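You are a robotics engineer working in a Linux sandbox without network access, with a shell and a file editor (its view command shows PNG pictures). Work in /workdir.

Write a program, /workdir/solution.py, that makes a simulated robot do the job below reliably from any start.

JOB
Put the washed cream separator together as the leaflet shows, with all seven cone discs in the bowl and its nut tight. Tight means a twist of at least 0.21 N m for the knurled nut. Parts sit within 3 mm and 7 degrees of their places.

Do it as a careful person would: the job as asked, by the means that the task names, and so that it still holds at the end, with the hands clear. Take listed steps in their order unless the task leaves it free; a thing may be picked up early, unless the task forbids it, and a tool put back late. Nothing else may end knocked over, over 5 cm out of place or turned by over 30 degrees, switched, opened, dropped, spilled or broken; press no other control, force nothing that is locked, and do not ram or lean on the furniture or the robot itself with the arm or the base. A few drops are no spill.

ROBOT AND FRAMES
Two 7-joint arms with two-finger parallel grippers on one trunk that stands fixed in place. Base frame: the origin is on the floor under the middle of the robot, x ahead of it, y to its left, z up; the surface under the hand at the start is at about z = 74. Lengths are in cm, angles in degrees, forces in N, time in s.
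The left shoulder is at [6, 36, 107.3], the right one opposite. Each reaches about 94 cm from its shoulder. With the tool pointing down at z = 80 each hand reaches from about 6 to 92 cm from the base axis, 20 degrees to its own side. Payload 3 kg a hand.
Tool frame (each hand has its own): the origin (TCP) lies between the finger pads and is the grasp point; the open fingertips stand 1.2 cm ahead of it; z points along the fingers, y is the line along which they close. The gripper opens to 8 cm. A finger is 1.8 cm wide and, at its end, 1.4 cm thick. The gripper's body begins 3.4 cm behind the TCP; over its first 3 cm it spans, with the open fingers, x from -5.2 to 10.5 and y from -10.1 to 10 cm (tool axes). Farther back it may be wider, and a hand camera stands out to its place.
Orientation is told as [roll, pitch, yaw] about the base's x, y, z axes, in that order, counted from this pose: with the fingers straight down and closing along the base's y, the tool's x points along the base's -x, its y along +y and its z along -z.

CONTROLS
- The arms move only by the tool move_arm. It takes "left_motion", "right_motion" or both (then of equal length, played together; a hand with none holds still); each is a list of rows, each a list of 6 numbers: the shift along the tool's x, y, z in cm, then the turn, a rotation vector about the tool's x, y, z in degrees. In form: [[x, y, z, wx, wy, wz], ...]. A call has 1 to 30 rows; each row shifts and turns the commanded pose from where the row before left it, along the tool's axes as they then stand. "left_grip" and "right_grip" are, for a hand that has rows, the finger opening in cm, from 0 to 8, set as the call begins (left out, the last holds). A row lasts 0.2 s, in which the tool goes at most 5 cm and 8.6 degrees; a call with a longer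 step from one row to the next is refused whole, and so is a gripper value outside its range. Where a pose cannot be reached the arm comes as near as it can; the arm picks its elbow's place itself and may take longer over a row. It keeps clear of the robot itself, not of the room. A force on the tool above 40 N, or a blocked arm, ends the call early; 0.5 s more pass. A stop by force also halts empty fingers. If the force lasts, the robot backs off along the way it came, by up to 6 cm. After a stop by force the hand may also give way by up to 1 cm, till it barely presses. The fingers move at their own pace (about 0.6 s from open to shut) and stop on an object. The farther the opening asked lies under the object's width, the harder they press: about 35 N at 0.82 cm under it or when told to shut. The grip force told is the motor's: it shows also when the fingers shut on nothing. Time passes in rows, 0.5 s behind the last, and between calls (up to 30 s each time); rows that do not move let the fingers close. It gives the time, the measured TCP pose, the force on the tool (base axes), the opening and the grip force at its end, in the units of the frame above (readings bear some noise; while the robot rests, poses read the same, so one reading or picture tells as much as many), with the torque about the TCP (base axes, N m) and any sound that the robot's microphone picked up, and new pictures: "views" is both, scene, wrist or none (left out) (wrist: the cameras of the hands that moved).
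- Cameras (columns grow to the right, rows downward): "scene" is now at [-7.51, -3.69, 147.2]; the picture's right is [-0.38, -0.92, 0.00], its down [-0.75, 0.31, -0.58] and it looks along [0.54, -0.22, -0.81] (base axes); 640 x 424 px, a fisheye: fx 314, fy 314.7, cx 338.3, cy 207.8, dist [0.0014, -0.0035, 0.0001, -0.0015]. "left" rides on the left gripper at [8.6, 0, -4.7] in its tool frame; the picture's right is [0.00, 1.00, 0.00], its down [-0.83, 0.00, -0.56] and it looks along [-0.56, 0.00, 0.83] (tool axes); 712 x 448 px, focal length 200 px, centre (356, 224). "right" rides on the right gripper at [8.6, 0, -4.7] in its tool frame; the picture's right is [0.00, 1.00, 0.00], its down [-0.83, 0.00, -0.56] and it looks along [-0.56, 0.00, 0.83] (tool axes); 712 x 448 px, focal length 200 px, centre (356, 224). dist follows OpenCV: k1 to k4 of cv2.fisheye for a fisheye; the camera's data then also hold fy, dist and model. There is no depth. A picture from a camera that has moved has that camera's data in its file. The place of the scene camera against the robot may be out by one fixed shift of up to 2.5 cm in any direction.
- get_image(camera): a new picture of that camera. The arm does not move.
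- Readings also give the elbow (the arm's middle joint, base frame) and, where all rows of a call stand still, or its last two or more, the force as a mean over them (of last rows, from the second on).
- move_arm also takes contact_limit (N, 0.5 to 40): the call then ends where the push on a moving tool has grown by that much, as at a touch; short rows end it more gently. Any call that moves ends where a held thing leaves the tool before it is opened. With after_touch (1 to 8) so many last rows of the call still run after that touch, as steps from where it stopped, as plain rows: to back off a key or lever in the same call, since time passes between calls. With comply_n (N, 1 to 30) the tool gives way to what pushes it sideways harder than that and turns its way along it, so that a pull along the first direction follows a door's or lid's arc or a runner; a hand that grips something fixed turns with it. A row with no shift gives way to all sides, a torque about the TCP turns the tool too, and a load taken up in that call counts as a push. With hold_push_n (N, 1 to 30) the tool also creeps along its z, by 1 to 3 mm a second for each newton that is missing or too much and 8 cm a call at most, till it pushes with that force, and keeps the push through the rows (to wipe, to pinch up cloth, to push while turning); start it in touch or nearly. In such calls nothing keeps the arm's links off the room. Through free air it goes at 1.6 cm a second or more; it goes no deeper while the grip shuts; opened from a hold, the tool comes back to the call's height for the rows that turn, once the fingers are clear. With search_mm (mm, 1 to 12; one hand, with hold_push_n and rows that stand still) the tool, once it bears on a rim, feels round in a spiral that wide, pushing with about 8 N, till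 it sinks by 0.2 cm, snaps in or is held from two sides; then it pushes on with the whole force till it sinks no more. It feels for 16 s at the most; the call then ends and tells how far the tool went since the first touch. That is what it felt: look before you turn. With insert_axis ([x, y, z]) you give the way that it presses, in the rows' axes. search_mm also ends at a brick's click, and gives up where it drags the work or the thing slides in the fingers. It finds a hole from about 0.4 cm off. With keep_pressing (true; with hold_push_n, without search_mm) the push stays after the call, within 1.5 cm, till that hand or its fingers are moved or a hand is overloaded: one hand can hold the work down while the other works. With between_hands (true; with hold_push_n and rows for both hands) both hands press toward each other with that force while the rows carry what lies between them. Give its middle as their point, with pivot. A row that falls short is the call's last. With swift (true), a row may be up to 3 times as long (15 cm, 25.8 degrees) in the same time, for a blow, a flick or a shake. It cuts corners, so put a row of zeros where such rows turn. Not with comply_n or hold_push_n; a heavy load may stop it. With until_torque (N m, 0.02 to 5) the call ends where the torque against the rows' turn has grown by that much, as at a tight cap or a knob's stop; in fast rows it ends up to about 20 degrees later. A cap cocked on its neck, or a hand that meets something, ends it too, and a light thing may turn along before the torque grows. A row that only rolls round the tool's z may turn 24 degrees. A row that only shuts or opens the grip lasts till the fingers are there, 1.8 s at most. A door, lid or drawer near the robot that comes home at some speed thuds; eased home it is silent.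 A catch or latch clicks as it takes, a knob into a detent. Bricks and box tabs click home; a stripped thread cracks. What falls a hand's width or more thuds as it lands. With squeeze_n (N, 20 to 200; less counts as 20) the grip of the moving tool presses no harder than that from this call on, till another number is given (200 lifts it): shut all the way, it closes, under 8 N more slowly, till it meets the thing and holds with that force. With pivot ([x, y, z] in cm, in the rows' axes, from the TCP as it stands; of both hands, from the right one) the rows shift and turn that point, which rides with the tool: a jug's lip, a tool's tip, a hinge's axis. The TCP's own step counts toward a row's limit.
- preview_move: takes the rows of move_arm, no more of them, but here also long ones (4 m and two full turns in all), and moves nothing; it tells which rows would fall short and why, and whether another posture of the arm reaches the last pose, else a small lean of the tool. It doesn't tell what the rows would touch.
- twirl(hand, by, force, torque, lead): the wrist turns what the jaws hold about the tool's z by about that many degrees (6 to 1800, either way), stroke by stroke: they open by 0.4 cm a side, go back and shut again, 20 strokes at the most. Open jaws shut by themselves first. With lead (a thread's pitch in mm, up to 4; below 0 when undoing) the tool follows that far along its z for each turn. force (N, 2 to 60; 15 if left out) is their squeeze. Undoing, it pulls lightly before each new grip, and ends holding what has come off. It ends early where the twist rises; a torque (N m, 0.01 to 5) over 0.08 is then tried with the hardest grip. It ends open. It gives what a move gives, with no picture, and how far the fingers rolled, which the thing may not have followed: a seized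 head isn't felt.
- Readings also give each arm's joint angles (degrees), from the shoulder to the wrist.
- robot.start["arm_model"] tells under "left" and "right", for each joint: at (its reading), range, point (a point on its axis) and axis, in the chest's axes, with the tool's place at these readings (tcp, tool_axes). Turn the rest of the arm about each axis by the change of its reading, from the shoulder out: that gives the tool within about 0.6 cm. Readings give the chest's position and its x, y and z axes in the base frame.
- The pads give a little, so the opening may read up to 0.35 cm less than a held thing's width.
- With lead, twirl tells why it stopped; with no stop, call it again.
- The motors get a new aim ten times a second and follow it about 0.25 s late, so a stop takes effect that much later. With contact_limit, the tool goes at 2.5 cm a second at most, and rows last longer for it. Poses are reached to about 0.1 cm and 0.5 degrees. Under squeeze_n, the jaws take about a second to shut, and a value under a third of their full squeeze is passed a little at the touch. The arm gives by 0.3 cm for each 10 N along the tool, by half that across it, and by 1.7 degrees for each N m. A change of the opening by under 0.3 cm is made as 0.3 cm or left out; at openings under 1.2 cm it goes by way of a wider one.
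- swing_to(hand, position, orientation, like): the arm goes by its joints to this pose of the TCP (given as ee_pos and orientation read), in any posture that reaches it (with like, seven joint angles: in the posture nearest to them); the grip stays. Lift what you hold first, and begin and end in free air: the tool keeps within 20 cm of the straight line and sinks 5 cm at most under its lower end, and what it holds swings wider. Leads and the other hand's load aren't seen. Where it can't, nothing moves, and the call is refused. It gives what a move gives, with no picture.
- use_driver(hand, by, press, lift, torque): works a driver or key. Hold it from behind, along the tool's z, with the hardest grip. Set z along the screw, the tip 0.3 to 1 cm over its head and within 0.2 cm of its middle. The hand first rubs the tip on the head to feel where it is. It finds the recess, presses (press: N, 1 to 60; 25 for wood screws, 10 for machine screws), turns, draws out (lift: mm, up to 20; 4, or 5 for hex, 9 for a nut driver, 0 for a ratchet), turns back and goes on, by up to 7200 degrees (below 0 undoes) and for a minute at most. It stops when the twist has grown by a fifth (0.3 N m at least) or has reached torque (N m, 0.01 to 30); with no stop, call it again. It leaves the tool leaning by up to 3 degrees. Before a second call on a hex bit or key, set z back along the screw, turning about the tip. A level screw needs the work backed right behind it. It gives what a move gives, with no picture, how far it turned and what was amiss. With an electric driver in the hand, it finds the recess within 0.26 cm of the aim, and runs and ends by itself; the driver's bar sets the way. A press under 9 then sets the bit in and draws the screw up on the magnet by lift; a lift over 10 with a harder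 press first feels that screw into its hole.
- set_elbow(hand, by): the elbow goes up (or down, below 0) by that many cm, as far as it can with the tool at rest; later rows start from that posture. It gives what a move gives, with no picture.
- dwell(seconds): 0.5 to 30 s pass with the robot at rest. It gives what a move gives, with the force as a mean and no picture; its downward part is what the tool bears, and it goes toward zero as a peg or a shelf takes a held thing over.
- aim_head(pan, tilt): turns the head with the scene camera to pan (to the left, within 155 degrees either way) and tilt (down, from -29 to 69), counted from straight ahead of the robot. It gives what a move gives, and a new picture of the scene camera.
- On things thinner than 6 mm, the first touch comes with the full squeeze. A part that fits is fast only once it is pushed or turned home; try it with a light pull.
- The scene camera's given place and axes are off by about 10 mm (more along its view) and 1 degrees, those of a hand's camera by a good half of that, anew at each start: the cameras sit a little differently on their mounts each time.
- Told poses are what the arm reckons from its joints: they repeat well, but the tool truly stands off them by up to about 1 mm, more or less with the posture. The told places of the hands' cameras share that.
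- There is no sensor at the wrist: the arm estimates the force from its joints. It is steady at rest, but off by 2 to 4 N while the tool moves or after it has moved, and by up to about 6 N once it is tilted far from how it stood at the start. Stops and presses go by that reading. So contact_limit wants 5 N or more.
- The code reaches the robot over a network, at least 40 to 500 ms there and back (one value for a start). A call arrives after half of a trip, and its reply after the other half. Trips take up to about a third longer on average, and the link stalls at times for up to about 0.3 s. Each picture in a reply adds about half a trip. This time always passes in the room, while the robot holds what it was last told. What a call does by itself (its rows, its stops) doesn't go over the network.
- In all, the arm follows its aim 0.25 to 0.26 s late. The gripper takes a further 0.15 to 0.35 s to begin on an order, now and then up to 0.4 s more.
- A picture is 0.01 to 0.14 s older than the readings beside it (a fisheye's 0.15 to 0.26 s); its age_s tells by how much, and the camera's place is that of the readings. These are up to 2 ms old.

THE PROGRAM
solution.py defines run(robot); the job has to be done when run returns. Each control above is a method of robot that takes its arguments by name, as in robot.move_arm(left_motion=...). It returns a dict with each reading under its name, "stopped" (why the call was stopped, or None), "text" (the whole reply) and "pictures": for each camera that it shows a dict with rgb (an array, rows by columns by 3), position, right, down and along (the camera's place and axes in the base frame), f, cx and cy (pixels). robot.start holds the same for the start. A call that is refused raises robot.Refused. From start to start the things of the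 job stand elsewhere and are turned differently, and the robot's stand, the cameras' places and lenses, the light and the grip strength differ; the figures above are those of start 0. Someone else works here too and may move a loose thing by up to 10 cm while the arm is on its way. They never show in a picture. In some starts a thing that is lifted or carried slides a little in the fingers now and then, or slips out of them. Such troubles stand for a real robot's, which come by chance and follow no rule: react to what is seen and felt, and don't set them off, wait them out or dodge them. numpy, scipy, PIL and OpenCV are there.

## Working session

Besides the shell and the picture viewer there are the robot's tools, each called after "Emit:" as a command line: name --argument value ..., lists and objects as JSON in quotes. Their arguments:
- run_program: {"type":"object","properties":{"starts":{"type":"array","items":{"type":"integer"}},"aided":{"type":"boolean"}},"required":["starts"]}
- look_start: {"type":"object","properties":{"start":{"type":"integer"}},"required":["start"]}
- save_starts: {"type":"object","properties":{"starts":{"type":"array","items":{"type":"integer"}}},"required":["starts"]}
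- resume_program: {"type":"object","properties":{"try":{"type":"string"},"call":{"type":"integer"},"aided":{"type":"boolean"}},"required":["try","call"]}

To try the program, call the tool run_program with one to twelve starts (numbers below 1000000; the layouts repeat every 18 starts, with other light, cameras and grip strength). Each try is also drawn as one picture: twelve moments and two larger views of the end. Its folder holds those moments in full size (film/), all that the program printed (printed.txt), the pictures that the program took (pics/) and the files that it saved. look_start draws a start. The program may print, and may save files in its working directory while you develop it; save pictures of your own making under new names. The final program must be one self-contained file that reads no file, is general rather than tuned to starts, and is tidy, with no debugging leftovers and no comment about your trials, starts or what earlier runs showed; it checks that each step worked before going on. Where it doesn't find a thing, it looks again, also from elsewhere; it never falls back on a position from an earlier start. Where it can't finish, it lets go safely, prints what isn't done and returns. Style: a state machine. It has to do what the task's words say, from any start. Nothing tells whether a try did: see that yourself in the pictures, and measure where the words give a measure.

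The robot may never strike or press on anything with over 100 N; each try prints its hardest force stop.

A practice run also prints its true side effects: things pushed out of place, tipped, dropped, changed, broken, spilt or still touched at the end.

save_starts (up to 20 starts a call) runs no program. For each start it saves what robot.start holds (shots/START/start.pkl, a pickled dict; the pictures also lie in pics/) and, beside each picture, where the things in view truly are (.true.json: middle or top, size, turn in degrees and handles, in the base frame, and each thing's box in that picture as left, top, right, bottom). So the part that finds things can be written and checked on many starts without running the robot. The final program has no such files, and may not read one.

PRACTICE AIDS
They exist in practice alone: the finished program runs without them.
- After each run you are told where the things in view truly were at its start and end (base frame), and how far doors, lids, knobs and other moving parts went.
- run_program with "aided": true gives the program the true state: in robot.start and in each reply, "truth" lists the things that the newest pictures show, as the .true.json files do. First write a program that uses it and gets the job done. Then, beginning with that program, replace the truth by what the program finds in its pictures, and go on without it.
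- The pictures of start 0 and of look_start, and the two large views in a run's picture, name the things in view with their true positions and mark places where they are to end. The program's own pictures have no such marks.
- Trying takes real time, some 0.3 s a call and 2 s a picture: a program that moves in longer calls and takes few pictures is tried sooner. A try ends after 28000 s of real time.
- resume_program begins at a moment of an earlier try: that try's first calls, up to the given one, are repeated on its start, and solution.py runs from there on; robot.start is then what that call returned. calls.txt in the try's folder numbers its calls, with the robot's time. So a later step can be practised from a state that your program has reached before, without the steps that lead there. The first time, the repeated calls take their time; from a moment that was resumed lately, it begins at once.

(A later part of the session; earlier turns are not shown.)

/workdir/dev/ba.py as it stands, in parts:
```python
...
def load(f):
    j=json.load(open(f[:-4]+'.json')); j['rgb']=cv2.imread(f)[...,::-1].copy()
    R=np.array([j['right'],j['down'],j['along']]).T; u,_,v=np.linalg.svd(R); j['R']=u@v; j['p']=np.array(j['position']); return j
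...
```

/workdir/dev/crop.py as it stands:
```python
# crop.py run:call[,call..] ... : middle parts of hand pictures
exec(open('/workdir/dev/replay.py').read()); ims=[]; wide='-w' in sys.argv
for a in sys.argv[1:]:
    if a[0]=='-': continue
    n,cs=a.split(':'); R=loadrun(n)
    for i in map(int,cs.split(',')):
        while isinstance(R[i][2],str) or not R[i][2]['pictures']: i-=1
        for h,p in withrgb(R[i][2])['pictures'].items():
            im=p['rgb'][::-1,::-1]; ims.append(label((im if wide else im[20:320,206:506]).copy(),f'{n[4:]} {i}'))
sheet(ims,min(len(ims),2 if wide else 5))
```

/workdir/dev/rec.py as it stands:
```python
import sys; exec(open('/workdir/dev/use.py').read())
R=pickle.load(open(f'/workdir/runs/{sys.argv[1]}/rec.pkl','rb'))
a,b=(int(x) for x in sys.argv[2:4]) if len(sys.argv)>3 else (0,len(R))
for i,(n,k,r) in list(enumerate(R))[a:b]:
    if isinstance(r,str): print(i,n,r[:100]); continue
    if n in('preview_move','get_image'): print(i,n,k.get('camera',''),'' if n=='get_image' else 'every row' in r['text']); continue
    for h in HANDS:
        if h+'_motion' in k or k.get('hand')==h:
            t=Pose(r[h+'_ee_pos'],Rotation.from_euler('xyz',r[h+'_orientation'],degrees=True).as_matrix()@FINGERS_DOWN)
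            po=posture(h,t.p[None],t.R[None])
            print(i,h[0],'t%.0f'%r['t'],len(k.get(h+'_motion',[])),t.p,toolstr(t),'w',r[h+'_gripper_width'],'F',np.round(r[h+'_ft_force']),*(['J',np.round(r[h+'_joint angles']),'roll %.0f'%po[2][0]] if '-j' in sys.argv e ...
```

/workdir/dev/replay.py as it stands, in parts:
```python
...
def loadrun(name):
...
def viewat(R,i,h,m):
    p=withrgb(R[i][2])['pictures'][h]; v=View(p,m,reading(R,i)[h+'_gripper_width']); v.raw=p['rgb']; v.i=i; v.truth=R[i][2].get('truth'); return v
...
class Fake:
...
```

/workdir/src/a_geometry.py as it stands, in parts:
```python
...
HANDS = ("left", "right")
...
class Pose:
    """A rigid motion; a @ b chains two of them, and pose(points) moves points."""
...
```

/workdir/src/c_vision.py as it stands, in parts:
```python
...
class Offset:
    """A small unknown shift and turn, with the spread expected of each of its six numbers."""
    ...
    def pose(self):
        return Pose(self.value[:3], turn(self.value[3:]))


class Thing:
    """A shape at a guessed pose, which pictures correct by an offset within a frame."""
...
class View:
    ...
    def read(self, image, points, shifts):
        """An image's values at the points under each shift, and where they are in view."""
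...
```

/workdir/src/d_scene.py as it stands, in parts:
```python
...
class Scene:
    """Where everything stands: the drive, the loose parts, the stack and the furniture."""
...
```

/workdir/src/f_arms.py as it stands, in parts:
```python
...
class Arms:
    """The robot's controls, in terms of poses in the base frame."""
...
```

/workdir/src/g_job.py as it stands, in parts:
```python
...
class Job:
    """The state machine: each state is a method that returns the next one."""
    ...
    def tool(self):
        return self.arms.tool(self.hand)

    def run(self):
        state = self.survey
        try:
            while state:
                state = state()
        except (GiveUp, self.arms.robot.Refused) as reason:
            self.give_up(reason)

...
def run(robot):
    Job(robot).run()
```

```bash
cd /workdir; echo 82; awk '/STEP 14/{f=1} f' runs/030_start82/log.txt | cut -c1-260 | head -30; echo 86; awk '/STEP 13/{f=1} f' runs/030_start86/log.txt | cut -c1-200; echo 85;  awk '/STEP 12/{f=1} f' runs/030_start85/log.txt | cut -c1-160
```

```text
82
STEP 14 chamber try 1 #260 t 697 real 1966 right wall [ 34.64 -45.49  74.08] 1/16 30/16 cost 5.08 
  #261 refit chamber score 0.73 d [-0.04 -0.07 -0.01] rot [ 0.   0.  -0.2] 
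  #265 move_arm [ 39.69 -39.6   94.09] w 0.00 stopped in row 12 (right hand): the held thing left the tool {'heard': 'thud'}
  #266 refit_held chamber score 0.00 d [-0.06 -0.01  0.02] rot [ 0.2 -0.2  0.3] 
  !! carry -> lost #267 w 0.00
  !! lost -> find #269 w 1.29
  preview right hand would fall short: row 15, 16, 17, 18 (row 15: joint 2, 4 at its end (1 is at the shoulder); short by 0.8 cm and 8.0 degrees; another posture of the arm reaches the last pose)
  preview right hand would fall short: row 18, 19, 20 (row 18: joint 2, 4 at its end (1 is at the shoulder); short by 0.7 cm and 8.0 degrees; another posture of the arm reaches the last pose)
  preview right hand would fall short: row 19, 20 (row 19: joint 2, 4 at its end (1 is at the shoulder); short by 0.8 cm and 8.0 degrees; another posture of the arm reaches the last pose)
  preview right hand would fall short: row 16, 17, 18 (row 16: joint 2, 4 at its end (1 is at the shoulder); short by 0.8 cm and 8.0 degrees; another posture of the arm reaches the last pose)
  preview right hand would fall short: row 10, 11, 12, 13 (row 10: joint 2, 4 at its end (1 is at the shoulder); short by 1.2 cm and 7.0 degrees; another posture of the arm reaches the last pose)
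  preview right hand would fall short: row 10, 11, 12, 13, 14 (row 10: joint 2, 4 at its end (1 is at the shoulder); short by 0.4 cm and 2.0 degrees; another posture of the arm reaches the last pose)
  preview right hand would fall short: row 8, 9, 10, 11 (row 8: joint 2, 4 at its end (1 is at the shoulder); short by 0.5 cm and 2.0 degrees; another posture of the arm reaches the last pose)
  preview right hand would fall short: row 11, 12, 13 (row 11: joint 2, 4 at its end (1 is at the shoulder); short by 1.1 cm and 7.0 degrees; another posture of the arm reaches the last pose)
  preview left hand would fall short: row 14, 15, 16, 17, 18, 19, 20 (row 14: the arm would meet the other arm; short by 1.9 cm and 1.0 degrees; no clear posture reaches the last pose from here; it does with th
  preview left hand would fall short: row 14, 15, 16, 17, 18, 19, 20 (row 14: the arm would meet the other arm; short by 3.2 cm and 1.0 degrees; no clear posture reaches the last pose from here; it does with th
  preview left hand would fall short: row 13, 14, 15, 16, 17, 18, 19 (row 13: the arm would meet the other arm; short by 3.4 cm and 1.0 degrees; no clear posture reaches the last pose from here; it does with th
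  preview left hand would fall short: row 13, 14, 15, 16, 17, 18, 19 (row 13: the arm would meet the other arm; short by 2.1 cm and 1.0 degrees; no clear posture reaches the last pose from here; it does with th
  preview left hand would fall short: row 14, 15, 16, 17, 18, 19 (row 14: joint 1 at its end (1 is at the shoulder); short by 2.0 cm and 2.0 degrees; no clear posture reaches the last pose from here; it does wi
  preview left hand would fall short: row 14, 15, 16, 17, 18, 19 (row 14: joint 1 at its end (1 is at the shoulder); short by 1.8 cm and 2.0 degrees; no clear posture reaches the last pose from here; it does wi
  preview left hand would fall short: row 14, 15, 16, 17, 18, 19 (row 14: joint 1 at its end (1 is at the shoulder); short by 2.3 cm and 2.0 degrees; no clear posture reaches the last pose from here; it does wi
  preview left hand would fall short: row 14, 15, 16, 17, 18, 19 (row 14: joint 1 at its end (1 is at the shoulder); short by 1.8 cm and 2.0 degrees; no clear posture reaches the last pose from here; it does wi
  preview left hand would fall short: row 14, 15, 16, 17, 18, 19 (row 14: joint 1 at its end (1 is at the shoulder); short by 2.0 cm and 3.0 degrees; no clear posture reaches the last pose from here; it does wi
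  preview left hand would fall short: row 14, 15, 16, 17, 18, 19 (row 14: joint 1 at its end (1 is at the shoulder); short by 2.1 cm and 3.0 degrees; no clear posture reaches the last pose from here; it does wi
  preview left hand would fall short: row 15, 16, 17, 18, 19, 20, 21 (row 15: joint 1 at its end (1 is at the shoulder); short by 0.7 cm and 1.0 degrees; no clear posture reaches the last pose from here; it doe
  preview left hand would fall short: row 15, 16, 17, 18, 19 (row 15: joint 1 at its end (1 is at the shoulder); short by 4.4 cm and 7.0 degrees; another posture of the arm reaches the last pose)
  preview left hand would fall short: row 19, 20, 21, 22, 23, 24, 25, 26, 27 (row 19: joint 1 at its end (1 is at the shoulder); short by 1.5 cm and 3.0 degrees; no clear posture reaches the last pose from here
  preview left hand would fall short: row 21, 22, 23, 24, 25, 26, 27, 28, 29, 30 (row 21: joint 1 at its end (1 is at the shoulder); short by 0.5 cm and 1.0 degrees; another posture of the arm reaches the last 
  preview left hand would fall short: row 20, 21, 22, 23, 24, 25, 26, 27, 28, 29 (row 20: joint 1 at its end (1 is at the shoulder); short by 0.8 cm and 2.0 degrees; no clear posture reaches the last pose from 
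  preview left hand would fall short: row 21, 22, 23, 24, 25, 26, 27, 28, 29, 30 (row 21: joint 1 at its end (1 is at the shoulder); short by 1.3 cm and 3.0 degrees; another posture of the arm reaches the last 
86
STEP 13 cream try 1 #302 t 721 real 2092 right channel [ 42.03 -26.1   73.99] 45/16 45/16 cost 5.46 
  #303 refit cream score 0.64 d [-0.11 -0.06  0.  ] rot [-0.   0.  -1.3] 
  #308 refit_held cream score 0.39 d [ 0.07 -0.06 -0.07] rot [ 0.1 -0.6  0. ] 
  #311 refit_held cream score 0.41 d [0.04 0.01 0.02] rot [ 0.4  0.1 -0. ] 
  #313 move_arm [ 50.94 -17.03  87.49] w 1.81 stopped in row 10 (right hand): TOUCH 
  foot 0.11 xy [0.01 0.03]
  #316 refit_seated cream score 0.62 d [ 0.08  0.12 -0.02] rot [-0.   0.1 -0.3] 
STEP 14 chamber try 1 #319 t 749 real 2156 right wall [ 42.88 -42.73  74.08] 15/8 23/8 cost 3.58 
  #320 refit chamber score 0.73 d [-0.04  0.02 -0.02] rot [ 0.   0.  -0.2] 
  #325 refit_held chamber score 0.64 d [-0.03 -0.1  -0.01] rot [-0.9 -0.4 -0.3] 
  #327 move_arm [ 58.03 -16.37  91.63] w 0.28 stopped in row 9 (right hand): TOUCH 
  foot 0.05 xy [ 0.08 -0.01]
  #330 refit_seated chamber score 0.68 d [-0.01 -0.01  0.05] rot [-0. -0. -0.] 
STEP 15 float try 1 #334 t 778 real 2214 left across [ 44.53 -13.87  74.  ] 0/8 -45/8 cost 4.73 
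  #335 refit float score 0.73 d [-0.1  -0.04  0.  ] rot [-0. -0. -0.] 
  #340 refit_held float score 0.59 d [-0.07  0.04 -0.  ] rot [-0.  -0.1 -0. ] 
  #343 refit_held float score 0.60 d [ 0.   -0.08 -0.03] rot [ 0.2 -0.1 -0. ] 
  #345 move_arm [ 55.96 -11.91  91.52] w 4.87 stopped in row 9 (left hand): TOUCH 
  foot 0.07 xy [0.03 0.05]
  #348 refit_seated float score 0.72 d [-0.08 -0.69  0.43] rot [-6.6  0.7 -0. ] 
  #351 refit_seated float score 0.75 d [-0.01 -0.77  0.3 ] rot [-6.1  0.1 -0. ] 
  #354 refit_seated float score 0.77 d [-0.01 -0.77  0.32] rot [-7.2  0.2 -0. ] 
  !! check -> find #355 w 7.97
  #373 anyhow float 3 at [ 56.   -12.07  90.49] -> [ 56.17 -12.65  90.8 ] tilt 0 score 0.67 
  !! find -> judge #374 w 7.97
  !! judge -> choose #374 w 7.97
85
STEP 12 milk try 1 #246 t 611 real 1786 right channel [ 57.12 -30.96  73.98] -163/0 -45/0 cost 9.97 
  #247 refit milk score 0.51 d [0.08 0.01 0.  ] rot [ 0. -0.  0.] 
  #253 refit_held milk score 0.32 d [-0.04 -0.08  0.03] rot [-0.   0.3  0.1] 
  #256 refit_held milk score 0.27 d [-0.07  0.13  0.07] rot [-0.   0.5 -0.7] 
  #258 move_arm [ 45.28 -11.29  82.87] w 1.81 stopped in row 10 (right hand): TOUCH 
  foot -0.00 xy [0.07 0.05]
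  #261 refit_seated milk score 0.54 d [ 0.09 -0.15  0.02] rot [-0.1 -0.5 -0.4] 
STEP 13 cream try 1 #263 t 650 real 1851 right channel [ 41.61 -44.82  73.98] 3/16 45/16 cost 5.53 
  #264 refit cream score 0.63 d [ 0.04  0.07 -0.  ] rot [-0.   0.  -0.1] 
  #269 refit_held cream score 0.40 d [ 0.46 -0.1  -1.  ] rot [ 0.1 -8.3 -0.2] 
  #272 refit_held cream score 0.38 d [-0.05  0.05  0.05] rot [ 0.2  0.5 -0.3] 
  #274 move_arm [ 45.87 -22.31  87.51] w 1.81 stopped in row 10 (right hand): TOUCH 
  foot 0.07 xy [-0.11 -0.16]
  #277 refit_seated cream score 0.45 d [ 0.02 -0.1   0.03] rot [ 0.3  0.1 -2.8] 
STEP 14 chamber try 1 #280 t 677 real 1922 right wall [ 42.47 -59.74  74.05] -14/8 15/8 cost 2.44 
  #281 refit chamber score 0.73 d [-0.05  0.05 -0.02] rot [ 0.   0.  -0.3] 
  #286 refit_held chamber score 0.65 d [ 0.05 -0.02  0.16] rot [-0.3 -0.2 -0.2] 
  #288 move_arm [ 52.31 -21.74  91.62] w 0.32 stopped in row 11 (right hand): TOUCH 
  foot -0.09 xy [0.05 0.03]
  #291 refit_seated chamber score 0.67 d [ 0.06 -0.02  0.02] rot [-0.1 -0.1  0. ] 
STEP 15 float try 1 #294 t 702 real 1970 right across [ 41.25 -28.07  74.03] -67/23 23/23 cost 9.71 
  #295 refit float score 0.66 d [ 0.1   0.13 -0.  ] rot [-0.  0.  0.] 
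  #300 refit_held float score 0.59 d [-0.06 -0.05 -0.01] rot [-0.2  0.8 -0.1] 
  #303 refit_held float score 0.66 d [-0.   -0.03  0.02] rot [0.1 0.3 0. ] 
  #305 move_arm [ 51.18 -16.96  91.72] w 4.85 stopped in row 9 (right hand): TOUCH 
  foot 0.00 xy [-0.01 -0.01]
  #308 refit_seated float score 0.72 d [0.01 0.02 0.02] rot [-0.6  0.6 -0. ] 
STEP 16 vat try 1 #311 t 734 real 2028 right wall [ 61.62 -63.58  74.04] -22/0 15/0 cost 0.01 
  #312 refit vat score 0.66 d [-0.02  0.03 -0.03] rot [-0.   0.1  0. ] 
  #317 refit_held vat score 0.50 d [ 0.03 -0.08  0.18] rot [ 0.4  0.  -0.1] 
  #319 move_arm [ 52.8  -23.55  96.69] w 0.32 stopped in row 11 (right hand): TOUCH 
  foot -0.09 xy [-0.04  0.05]
  #322 refit_seated vat score 0.61 d [-0.05 -0.   -0.01] rot [-0.   0.1  0. ] 
STEP 17 stopper try 1 #328 t 766 real 2089 right across [59.16 12.66 75.06] 45/0 23/0 cost 0.85 
  #329 refit stopper score 0.57 d [0.15 0.   0.  ] rot [-0.  0.  0.] 
  #334 refit vat score 0.54 d [-0.    0.   -0.01] rot [-0.  0. -0.] 
  #334 refit_held stopper score 0.52 d [-0.09 -0.04 -0.01] rot [-0.4 -0.9 -0. ] 
  #337 refit vat score 0.52 d [ 0.01 -0.   -0.01] rot [-0.   0.1  0. ] 
  #337 refit_held stopper score 0.44 d [ 0.03 -0.03 -0.01] rot [-0.1  0.3 -0. ] 
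  #339 move_arm [ 51.03 -17.09 100.13] w 1.65 stopped in row 11 (right hand): TOUCH 
  #340 refit vat score 0.48 d [ 0.   -0.01  0.  ] rot [ 0.   0.1 -0. ] 
  #340 refit_held stopper score 0.44 d [-0.04  0.01 -0.01] rot [-0.2 -0.8 -0. ] 
  #341 move_arm [ 51.02 -17.    99.22] w 1.65 stopped in row 25 (right hand): TOUCH 
  #342 refit vat score 0.53 d [-0. -0. -0.] rot [0.  0.1 0. ] 
  #342 refit_held stopper score 0.50 d [-0.02 -0.06 -0.01] rot [ 0.2 -0.   0. ] 
  foot 0.00 xy [-0.02 -0.07]
  #346 refit_seated stopper score 0.48 d [ 0.01  0.01 -0.33] rot [-0.1  0.2 -0. ] 
  #349 refit_seated stopper score 0.50 d [-0.06 -0.02 -0.14] rot [ 0.1 -0.7 -0. ] 
```

```bash
cd /workdir && python3 dev/rec.py 030_start85 338 352 | cut -c1-230; echo; python3 dev/rec.py 030_start86 343 374 | cut -c1-200
```

```text
338 r t791 2 [ 50.92 -17.   101.22] 23/1 w 1.65 F [-3.  1.  2.] {'contact_limit': 7.0} 
339 r t794 16 [ 51.03 -17.09 100.13] 23/1 w 1.65 F [-1. -1. -0.] {'contact_limit': 6} , as far along as the tool got
340 get_image right 
341 r t800 25 [ 51.02 -17.    99.22] 23/1 w 1.65 F [-2. -0.  2.] {'contact_limit': 31} , as far along as the tool got
342 get_image right 
343 r t802 3 [ 50.78 -17.12  99.22] 23/1 w 1.65 F [-2. -1.  1.]  
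344 r t804 1 [ 50.78 -17.12  99.22] 23/1 w 3.15 F [-2. -0.  0.] {'right_grip': 3.2} 
345 r t805 4 [ 50.85 -17.11 105.17] 23/1 w 3.15 F [-2. -1. -0.] {'right_grip': 3.2} 
346 get_image right 
347 preview_move  True
348 r t809 9 [ 48.98 -16.42 106.94] -20/0 w 8.0 F [-1. -2. -1.] {'right_grip': 8.0} 
349 get_image right 
350 get_image right 
351 r t814 11 [ 31.86 -45.87 108.  ] -0/0 w 8.0 F [-1.  1.  2.]  

343 get_image left 
344 l t799 2 [ 55.8  -12.08  92.25] -45/8 w 4.87 F [0. 1. 2.] {'contact_limit': 7.0} 
345 l t802 9 [ 55.96 -11.91  91.52] -45/8 w 4.87 F [1. 2. 3.] {'contact_limit': 6} , as far along as the tool got
346 l t803 1 [ 55.96 -11.9   91.5 ] -45/8 w 5.38 F [0. 1. 3.] {'left_grip': 5.4} 
347 l t805 4 [ 55.91 -11.91  97.56] -45/8 w 5.38 F [0. 0. 0.] {'left_grip': 5.4} 
348 get_image left 
349 preview_move  True
350 l t809 13 [ 54.05 -12.75 101.42] 20/0 w 7.97 F [0. 1. 1.] {'left_grip': 8.0} 
351 get_image left 
352 preview_move  True
353 l t814 19 [ 56.32 -10.04 101.39] -100/0 w 7.97 F [-0. -0.  2.] {'left_grip': 8.0} 
354 get_image left 
355 l t819 16 [ 31.96  35.88 108.32] 0/0 w 7.97 F [ 0.  2. -0.]  
356 preview_move  True
357 r t823 13 [ 49.07  -7.33 110.59] -34/0 w 7.99 F [-0. -1.  1.] {'right_grip': 8.0} 
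358 get_image right 
359 preview_move  True
360 r t827 11 [ 48.58 -15.72 110.48] 26/0 w 7.99 F [-1. -1. -0.] {'right_grip': 8.0} 
361 get_image right 
362 preview_move  True
363 r t831 13 [ 57.47 -20.26 110.6 ] 100/0 w 7.99 F [ 1.  2. -0.] {'right_grip': 8.0} 
364 get_image right 
365 preview_move  True
366 r t836 20 [ 53.73 -10.54 102.33] -34/0 w 7.99 F [-1.  3. -0.] {'right_grip': 8.0} 
367 get_image right 
368 preview_move  True
369 r t839 11 [ 53.65 -13.23 102.14] 26/0 w 7.99 F [ 1. -0. -2.] {'right_grip': 8.0} 
370 get_image right 
371 preview_move  True
372 r t843 13 [ 56.52 -14.66 102.29] 101/0 w 7.99 F [ 1.  1. -0.] {'right_grip': 8.0} 
373 get_image right 
```

```bash
cd /workdir && export OMP_NUM_THREADS=1 && python3 dev/crop.py 030_start85:340,342,346,349,350 030_start86:343,348,351,354,361,364,367,370,373
```

```text
(no output)
```

View /workdir/pics/m.png

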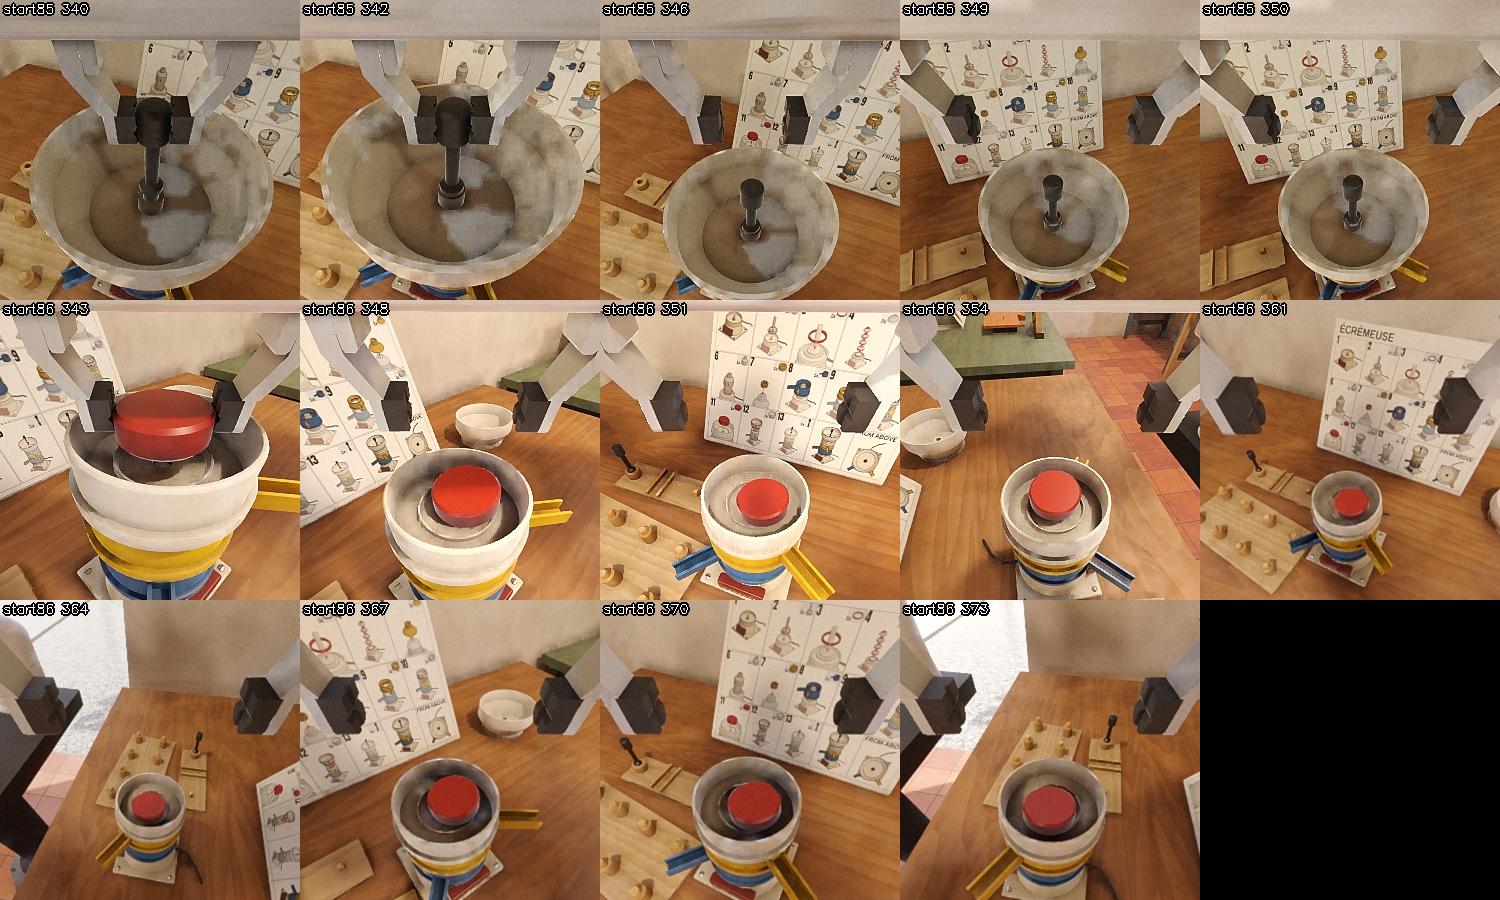

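```bash
cd /workdir && export OMP_NUM_THREADS=1 && ls runs/030_start85 runs/030_start85/film | head -40; grep -h "^survey" runs/030_*/log.txt | cut -c1-200; ls runs | cut -c1-3 | uniq -c | tail -14 | tr '\n' ' '; cat src/c_vision.py
```

```text
runs/030_start85:
calls.txt
film
film.png
log.txt
pics
printed.txt
rec.pkl
solution.py

runs/030_start85/film:
00_0s.png
01_31s.png
02_82s.png
03_110s.png
04_142s.png
05_180s.png
06_227s.png
07_286s.png
08_356s.png
09_499s.png
10_667s.png
11_814s.png
survey drive [50.95 -7.04 73.98] -0.11 [-0.27  0.2  -0.04 -0.53 -0.31  0.47] [ 0.5  -0.11 -0.55  0.65  0.21 -0.49]
survey drive [66.01  3.03 73.98] 0.06 [-0.32 -0.09  0.52 -0.06  0.25  0.09] [-0.08 -0.55 -0.44  0.01  0.37  0.14]
survey drive [ 60.99 -17.02  73.98] -0.16 [-0.17  0.    0.71 -0.52 -0.42  0.41] [ 0.47 -0.03 -0.05 -0.23  0.08  0.28]
survey drive [ 50.97 -17.07  73.98] 0.02 [ 0.52  0.05 -0.31  0.09  0.59 -0.24] [ 0.13  0.14 -1.01  0.32  0.16 -0.43]
survey drive [ 56.   -12.07  73.99] 0.10 [ 0.68 -0.48 -0.64 -0.57 -0.03 -0.54] [ 0.    0.11  0.43  0.01 -0.31 -0.08]
survey drive [ 51.   -17.08  74.  ] -0.01 [ 0.2   0.45 -0.76  0.75  0.38  0.36] [ 0.34 -0.4   0.62  0.12 -0.43 -0.04]
survey drive [55.91 -7.04 73.99] 0.02 [ 0.47 -0.35 -1.09 -0.08  0.43 -0.1 ] [ 0.22 -0.08  0.89  0.64  0.14  0.15]
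survey drive [55.94 -6.96 73.98] -0.21 [-0.19 -0.07 -0.36  0.1  -0.41  0.29] [-0.75 -0.1  -0.66  0.01 -0.25  0.43]
survey drive [65.99 -7.09 73.99] 0.02 [-0.7   0.03 -0.49  0.17  0.16  0.46] [-0.05 -0.34  0.57  0.17 -0.24  0.38]
survey drive [55.98 -1.95 73.98] -0.00 [-0.4  -0.2   1.19 -0.38 -0.14 -0.32] [-1.07  0.03  0.23 -0.47  0.22 -0.5 ]
      6 014      12 018      10 019       4 020       9 021       6 022       9 023       1 024       8 025       9 026       1 027       8 028       1 029      10 030 # ---------------------------------------------------------------------------- pictures

LENS = Pose([8.57, 0, -4.76], turn([0, -34.2, 0]) @ spin(90))
FINGER_BLOCKS = [
    np.vstack([lattice([-0.85, 0.85], [0.1, 1.35], [1.15]),
               lattice([-0.85, 0.85], [0.1, 1.75], [-0.7])]),
    np.vstack([lattice([-0.85, 0.85], [0.9, 1.75], [-0.7]),
               lattice([-0.85, 0.85], [1.9, 3.1], [-2.5]), lattice([-1, 1], [1.3, 3], [-4.5])])]
PALM_BLOCK = lattice([-2, 2.4], [-11, 11], [-3.4, -7])
NO_SHIFT = np.zeros((1, 3))
PACKING = 100


def pack(image):
    """An image of small numbers in half the memory."""
    return (image * PACKING).round().astype(np.int16)


def sample(image, pixels):
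    """A packed image's values between its pixels; zero outside it."""
    flat = pixels.reshape(-1, 2)
    padded = np.zeros(((len(flat) // 512 + 1) * 512, 2), np.float32)
    padded[:len(flat)] = flat
    values = cv2.remap(image, padded.reshape(-1, 512, 2), None, cv2.INTER_LINEAR)
    values = values.reshape(len(padded), -1)[:len(flat)] / np.float32(PACKING)
    return values.reshape(pixels.shape[:-1] + image.shape[2:])


def ramp(value, zero, one):
    return np.clip((value - zero) / (one - zero), 0, 1)


def tint(rgb, colour):
    """How well each pixel fits a colour, from 0 to 1."""
    red, green, blue = cv2.split(rgb.astype(np.float32))
    warm, gold = np.log((red + 8) / (green + 8)), np.log((green + 8) / (blue + 8))
    bright = np.maximum(red, np.maximum(green, blue))
    if colour == "yellow":
        return ramp(gold - warm, 0.2, 0.45)
    if colour == "blue":
        return ramp(gold, 0.03, -0.1)
    if colour == "red":
        return ramp(warm - gold, 0.15, 0.35)
    if colour == "orange":
        return (ramp(warm, 0.53, 0.68) * ramp(abs(warm - gold - 0.12), 0.57, 0.42)
                * ramp(bright, 70, 100))
    if colour == "black":
        return ramp(bright, 125, 90) * ramp(warm + gold, 0.9, 0.65) * ramp(gold, -0.1, 0)
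    return ramp(warm + gold, 0.8, 0.55) * ramp(warm + gold, -0.3, -0.1) * ramp(bright, 55, 85)


class Offset:
    """A small unknown shift and turn, with the spread expected of each of its six numbers."""

    def __init__(self, spread):
        self.spread = np.array(spread, float)
        self.value = np.zeros(6)

    @property
    def pose(self):
        return Pose(self.value[:3], turn(self.value[3:]))


class Thing:
    """A shape at a guessed pose, which pictures correct by an offset within a frame."""

    def __init__(self, kind, pose, spread=(1, 1, 0.02, 0.1, 0.1, 5), frame=None):
        self.kind, self.shape = kind, SHAPES[kind]
        self.guess, self.frame = pose, frame or Pose(pose.p)
        self.offset = Offset(spread)
        self.pose = pose
        self.score = 0.0

    def update(self):
        self.pose = self.frame @ self.offset.pose @ self.frame.inverse() @ self.guess

    @property
    def middle(self):
        return self.pose(self.shape.height / 2 * UP)

    def hides(self, points, eye):
        ray, gap = unit(eye - points), self.middle - points
        size = np.hypot(self.shape.radius, self.shape.height / 2)
        hidden = length(np.cross(gap, ray)) < size
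        if hidden.any():
            hidden[hidden] = self.shape.hides(self.pose.local(points[hidden]), self.pose.local(eye))
        return hidden


class View:
    """One picture of a hand camera."""

    def __init__(self, picture, mount, opening):
        axes = np.array([picture["right"], picture["down"], picture["along"]], float).T
        left, _, right = np.linalg.svd(axes)
        self.told = Pose(picture["position"], left @ right)
        self.focal = float(picture["f"])
        self.centre = np.array([picture["cx"], picture["cy"]], np.float32) - 0.5
        self.mount, self.opening = mount, opening
        self.drift = Offset([0.03] * 3 + [0.05] * 3)
        rgb = cv2.GaussianBlur(np.asarray(picture["rgb"], np.float32), (0, 0), 0.7)
        gx, gy = cv2.Scharr(rgb, cv2.CV_32F, 1, 0) / 32, cv2.Scharr(rgb, cv2.CV_32F, 0, 1) / 32
        xx, yy, xy = ((a * b).sum(2) for a, b in ((gx, gx), (gy, gy), (gx, gy)))
        grain = np.dstack([xx - yy, 2 * xy]) / (xx + yy + 7 ** 2)[..., None]
        self.rgb, self.gx, self.gy = rgb.round().astype(np.uint8), pack(gx), pack(gy)
        self.grain = pack(cv2.GaussianBlur(grain, (0, 0), 0.8))
        self.tints = {}
        self.update()
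        self.mask_hand()

    def update(self):
        self.pose = self.told @ self.drift.pose @ self.mount.pose

    def pixel(self, local):
        return self.focal * local[..., :2] / np.maximum(local[..., 2:], 0.5) + self.centre

    def project(self, points):
        return self.pixel(self.pose.local(points))

    def mask_hand(self):
        """Mark the pixels: 2 where they are free, 1 where they show the camera's own hand."""
        lens = LENS @ self.mount.pose
        blocks = [(block + [0, self.opening / 2, 0]) * [1, side, 1]
                  for block in FINGER_BLOCKS for side in (-1, 1)] + [PALM_BLOCK]
        free = np.zeros(self.rgb.shape[:2], np.uint8)
        free[2:-2, 2:-2] = 2 * PACKING
        for block in blocks:
            corners = self.pixel(lens.local(block)).round().astype(np.int32)
            cv2.fillConvexPoly(free, cv2.convexHull(corners), PACKING)
        self.free = cv2.erode(free, np.ones((3, 3), np.uint8))

    def cover(self, things):
        """An image that marks the pixels which the things take up."""
        image = np.zeros(self.free.shape, np.uint8)
        for thing in things:
            shape = thing.shape
            blocks = [np.vstack([shape.circle(r, z, 2) for r, z in side]) for side in shape.sides]
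            for block in blocks + [shape.edges[length(shape.edges[:, :2]) > shape.radius + 0.1]]:
                local = self.pose.local(thing.pose(block[:, :3]))
                if len(block) and local[:, 2].min() > 2:
                    corners = self.pixel(local).round().astype(np.int32)
                    cv2.fillConvexPoly(image, cv2.convexHull(corners), PACKING)
        return cv2.dilate(image, np.ones((9, 9), np.uint8))

    def sees(self, points, others=()):
        seen = self.read(self.free, points, NO_SHIFT)[1][0]
        for other in others:
            seen &= ~other.hides(points, self.pose.p)
        return seen

    def edges(self, shape, pose):
        """A shape's visible edge points, with their normals in the picture."""
        points, tangents = shape.visible_edges(pose.local(self.pose.p))
        along = unit(self.project(pose(points + 0.01 * tangents)) - self.project(pose(points)))
        return pose(points), along[:, ::-1] * [-1, 1]

    def tint(self, colour, widened):
        if colour not in self.tints:
            exact = pack(tint(self.rgb, colour)).astype(np.uint8)
            self.tints = {colour: (exact, cv2.dilate(exact, np.ones((5, 5), np.uint8)))}
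        return self.tints[colour][widened]

    def read(self, image, points, shifts):
        """An image's values at the points under each shift, and where they are in view."""
        x, y, depth = (a + b[:, None] for a, b in zip(self.pose.local(points).T.astype(np.float32),
                                                      (shifts @ self.pose.R).T.astype(np.float32)))
        scale = self.focal / np.maximum(depth, 0.5)
        pixels = np.stack([x * scale + self.centre[0], y * scale + self.centre[1]], -1)
        _, by_y, by_depth = LENS.R[0].astype(np.float32)
        before_fingers = by_y * y + by_depth * depth > 0.9 - float(LENS(self.mount.value[:3])[0])
        seen = (sample(self.free, pixels) + before_fingers >= 2) & (depth > 2)
        return sample(image, pixels), seen

    def edge_gaps(self, points, normals, reach):
        """Distance in pixels from each point to an edge along its normal, and trust in it."""
        steps = span(reach + 0.5, 0.5)
        pixels = self.project(points)[:, None] + steps[:, None] * normals[:, None]
        gx, gy = sample(self.gx, pixels), sample(self.gy, pixels)
        nx, ny = normals[:, 0, None, None], normals[:, 1, None, None]
        across, along = length(gx * nx + gy * ny), length(gx * ny - gy * nx)
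        inner = across[:, 1:-1]
        peaks = ((inner >= across[:, :-2]) & (inner > across[:, 2:])
                 & (inner > 2 * along[:, 1:-1]) & (inner > 3))
        best = (peaks * inner / (inner + 25) * np.exp(-0.5 * (steps[1:-1] / reach) ** 2)).argmax(1)
        rows = np.arange(len(best))
        before, peak, after = (across[rows, best + i] for i in range(3))
        gaps = steps[best + 1] + (before - after) / np.minimum(before - 2 * peak + after, -1e-6) / 4
        found = peaks[rows, best]
        return np.where(found, gaps, 0), found * peak / (peak + 12)


def by_camera(views):
    mounts = {id(view.mount): view.mount for view in views}.values()
    return [[view for view in views if view.mount is mount] for mount in mounts]


def motion_rows(frame, points, slopes):
    """How pixel gaps change with a shift and a turn (in degrees) of points within a frame."""
    slopes = slopes @ frame.R
    return np.hstack([slopes, np.radians(np.cross(frame.local(points), slopes))])


def adjust(views, things, reaches, scenery=(), offsets=None):
    """Fit the offsets (those of the things, unless given) to the edges in the views."""
    offsets = offsets or [thing.offset for thing in things]
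    slots = {id(offset): np.arange(6 * i, 6 * i + 6) for i, offset in enumerate(offsets)}
    for reach in reaches:
        normal = np.diag(np.concatenate([offset.spread for offset in offsets]) ** -2)
        pull = -normal @ np.concatenate([offset.value for offset in offsets])
        for view, thing in itertools.product(views, things):
            if length(thing.pose.p - view.pose.p) > 55:
                continue
            points, normals = view.edges(thing.shape, thing.pose)
            others = [other for other in (*things, *scenery)
                      if other is not thing and length(other.pose.p - thing.pose.p) < 25]
            seen = view.sees(points, others)
            points, normals = points[seen], normals[seen]
            gaps, trust = view.edge_gaps(points, normals, reach)
            trust /= 1 + (gaps / max(0.5, reach / 3)) ** 2
            local = view.pose.local(points)
            depthwise = -(normals * local[:, :2]).sum(1) / local[:, 2]
            slopes = view.focal / local[:, 2:] * np.c_[normals, depthwise] @ view.pose.R.T
            moved = thing.frame.shifted(thing.frame.R @ thing.offset.value[:3])
            camera_rows = -motion_rows(view.pose, points, slopes)
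            terms = [(slots[id(offset)], rows) for offset, rows in (
                (thing.offset, motion_rows(moved, points, slopes)),
                (view.mount, camera_rows), (view.drift, camera_rows)) if id(offset) in slots]
            if terms:
                slot, rows = (np.hstack(column) for column in zip(*terms))
                normal[np.ix_(slot, slot)] += rows.T @ (rows * trust[:, None])
                pull[slot] += rows.T @ (trust * gaps)
        for offset, step in zip(offsets, np.linalg.solve(normal, pull).reshape(-1, 6)):
            offset.value += step
        for item in (*views, *things):
            item.update()


def thin_out(points, count):
    return np.linspace(0, len(points) - 1, min(count, len(points))).astype(int)


def mean_over_views(views, pose, shifts, scenery, detail, marks_in):
    """Weighted mean of the evidence at a shape's marks, for each of the shifts."""
    total, count = np.zeros((2, len(shifts)))
    for view in views:
        points, image, factors = marks_in(view)
        chosen = thin_out(points, detail)
        weight = (20 / max(20, length(pose.p - view.pose.p))) ** 2 / max(1, len(chosen))
        for other in scenery:
            hidden = other.hides(points[chosen], view.pose.p)
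            chosen = chosen[~hidden]
            count += 0.3 * weight * hidden.sum()
        values, seen = view.read(image, points[chosen], shifts)
        if factors is not None:
            values = values[..., 0] * factors[0][chosen] + values[..., 1] * factors[1][chosen]
        total += weight * (values * seen).sum(1)
        count += weight * seen.sum(1)
    return total / (count + 0.03)


def colour_match(views, shape, pose, shifts=NO_SHIFT, scenery=(), widened=False):
    def marks_in(view):
        skin = shape.visible_skin(pose.local(view.pose.p))
        return pose(skin), view.tint(shape.colour, widened), None

    return mean_over_views(views, pose, shifts, scenery, 30, marks_in)


def likeness(views, shape, pose, shifts=NO_SHIFT, scenery=(), detail=400):
    """How well the views show the shape at the pose, from 0 to 1, for each of the shifts."""
    def marks_in(view):
        points, normals = view.edges(shape, pose)
        nx, ny = normals.T.astype(np.float32)
        return points, view.grain, (nx * nx - ny * ny, 2 * nx * ny)

    outline = mean_over_views(views, pose, shifts, scenery, detail, marks_in)
    colour = colour_match(views, shape, pose, shifts, scenery)
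    return np.maximum(outline, 0) * ramp(colour, -0.2, 0.6)


def find_mount(views, thing):
    """Correct a camera's shift on its mount by a thing seen from all sides; gives its pose."""
    shifts = lattice(span(3, 0.15), span(3, 0.15), span(1.5, 0.75))
    rows, wanted, trust = [], [], []
    for view in views:
        axes = turn(lean(unit(view.pose.p - thing.middle))).T
        scores = likeness([view], thing.shape, thing.pose, shifts @ axes, detail=120)
        rows.append(np.c_[axes[:2, :2], -axes[:2] @ view.told.R])
        wanted.append(shifts[scores.argmax(), :2])
        trust += [scores.max() ** 2] * 2
    rows, wanted, weights = np.vstack(rows), np.hstack(wanted), np.array(trust)
    for _ in range(10):
        answer = np.linalg.lstsq(rows * weights[:, None], wanted * weights, rcond=None)[0]
        weights = trust / np.hypot(0.15, rows @ answer - wanted)
    views[0].mount.value[:3] += answer[2:]
    for view in views:
        view.update()
        view.mask_hand()
    return thing.pose.shifted([*answer[:2], 0]).at_height(TABLE)


def search(views, kind, rests, area, count=4):
    """The best matches of a kind of thing within an area, in any of its resting poses."""
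    shape, tile = SHAPES[kind], 12.0
    coarse = lattice(span(tile / 2, 1), span(tile / 2, 1), [0])
    fine = lattice(span(1 / 3, 1 / 3), span(1 / 3, 1 / 3), [0])
    hits = []
    for centre in lattice(*(np.arange(a + tile / 2, b + tile / 2, tile) for a, b in area), [0]):
        corners = centre + TABLE * UP + lattice([-5, 0, 5], [-5, 0, 5], [2])
        merit = [view.sees(corners).mean() / length(corners[4] - view.pose.p) for view in views]
        near = [views[i] for i in np.argsort(merit)[-4:] if merit[i] > 0]
        for rest in rests:
            pose = rest.shifted(centre)
            coloured = coarse[colour_match(near, shape, pose, coarse, widened=True) > 0.4]
            shifts = (coloured[:, None] + fine).reshape(-1, 3)
            if len(shifts):
                scores = likeness(near, shape, pose, shifts, detail=90)
                while scores.max() > 0.1:
                    best = shifts[scores.argmax()]
                    hits.append((scores.max(), pose.shifted(best), near))
                    scores[length(shifts - best) < 3] = 0
    found = []
    for _, pose, near in sorted(hits, key=lambda hit: -hit[0]):
        thing = Thing(kind, pose)
        if len(found) < count and all(length(thing.middle - other.middle) > 2 for other in found):
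            adjust(near, [thing], (2.5, 2, 1.5))
            thing.score = likeness(near, shape, thing.pose)[0]
            found.append(thing)
    return sorted(found, key=lambda thing: -thing.score)
```

```bash
cd /workdir && export OMP_NUM_THREADS=1 && cat > dev/dump.py <<'E'
# replay runs with the present source, saving the scene at every picture
exec(open('/workdir/dev/replay.py').read()); os.makedirs('/workdir/dev/snaps',exist_ok=True)
T=lambda t:(t.kind,t.pose.p.copy(),t.pose.R.copy())
_view=Arms.view
def view(s,hand,reply=None):
    v=_view(s,hand,reply); S=s.scene
    if S.holder is not None and J.part: OUT.append(dict(i=s.robot.i,hand=hand,v=v,drive=T(S.drive),stack=[T(t) for t in S.stack],loose=[T(t) for t in S.loose],part=T(J.part),holding=J.holding,hold=(J.hold.p,J.hold.R) if J.hold else None,tool=(s.tool(hand).p,s.tool(hand).R)))
    for o in OUT[:-4]:
        if 'v' in o: o['drift']=o.pop('v').drift.value
    return v
Arms.view=view
for n in sys.argv[1:]:
    R=loadrun(n); OUT=[]; J=Job(Fake(R))
    try: J.run()
    except End as e: print('END',e)
    for o in OUT:
        if 'v' in o: o['drift']=o.pop('v').drift.value
    S=J.scene
    pickle.dump(dict(views=OUT,mounts={h:m.value for h,m in J.arms.mounts.items()},fixed=(S.boards,S.pegs,S.furniture),holder=S.holder.p,stack=[T(t) for t in S.stack],loose=[T(t) for t in S.loose],drive=T(S.drive)),open(f'/workdir/dev/snaps/{n}.pkl','wb'))
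    print(n,J.arms.robot.i,len(R),flush=True)
E
cat >> dev/replay.py <<'E'
def snap(n):
    R=loadrun(n); d=pickle.load(open(f'/workdir/dev/snaps/{n}.pkl','rb')); d['R']=R; M={}
    for h in HANDS: M[h]=Offset([.8]*3+[.5]*3); M[h].value=d['mounts'][h].copy()
    d['M']=M; return d
def thing(t): return Thing(t[0],Pose(t[1],t[2]))
def sceneof(d,o=None):
    o=o or d; S=Scene(); S.drive=thing(o['drive']); S.stack=[thing(t) for t in o['stack']]; S.loose=[thing(t) for t in o['loose']]; S.boards,S.pegs,S.furniture=d['fixed']; S.holder=Pose(d['holder']); return S
def viewof(d,o): return viewat(d['R'],o['i'],o['hand'],d['M'][o['hand']])
E
(python3 dev/dump.py 030_start8{2,3,4,5,6} & python3 dev/dump.py 030_start{87,88,89,90,91}; wait)
```

```text
Stopped: there is no way to take the float chamber. Not done: float chamber, float, milk vat, stopper.
030_start82 308 309
The separator is put together, and its nut is tight.
030_start87 324 325
The separator is put together, and its nut is tight.
030_start83 346 347
The separator is put together, and its nut is tight.
030_start88 342 343
The separator is put together, and its nut is tight.
030_start84 326 327
The separator is put together, and its nut is tight.
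030_start89 364 365
The separator is put together, and its nut is tight.
030_start85 351 352
The separator is put together, and its nut is tight.
030_start90 370 371
The separator is put together, and its nut is tight.
030_start91 317 318
Stopped: there is no way to take the float. Not done: float, milk vat, stopper.
030_start86 374 375
```

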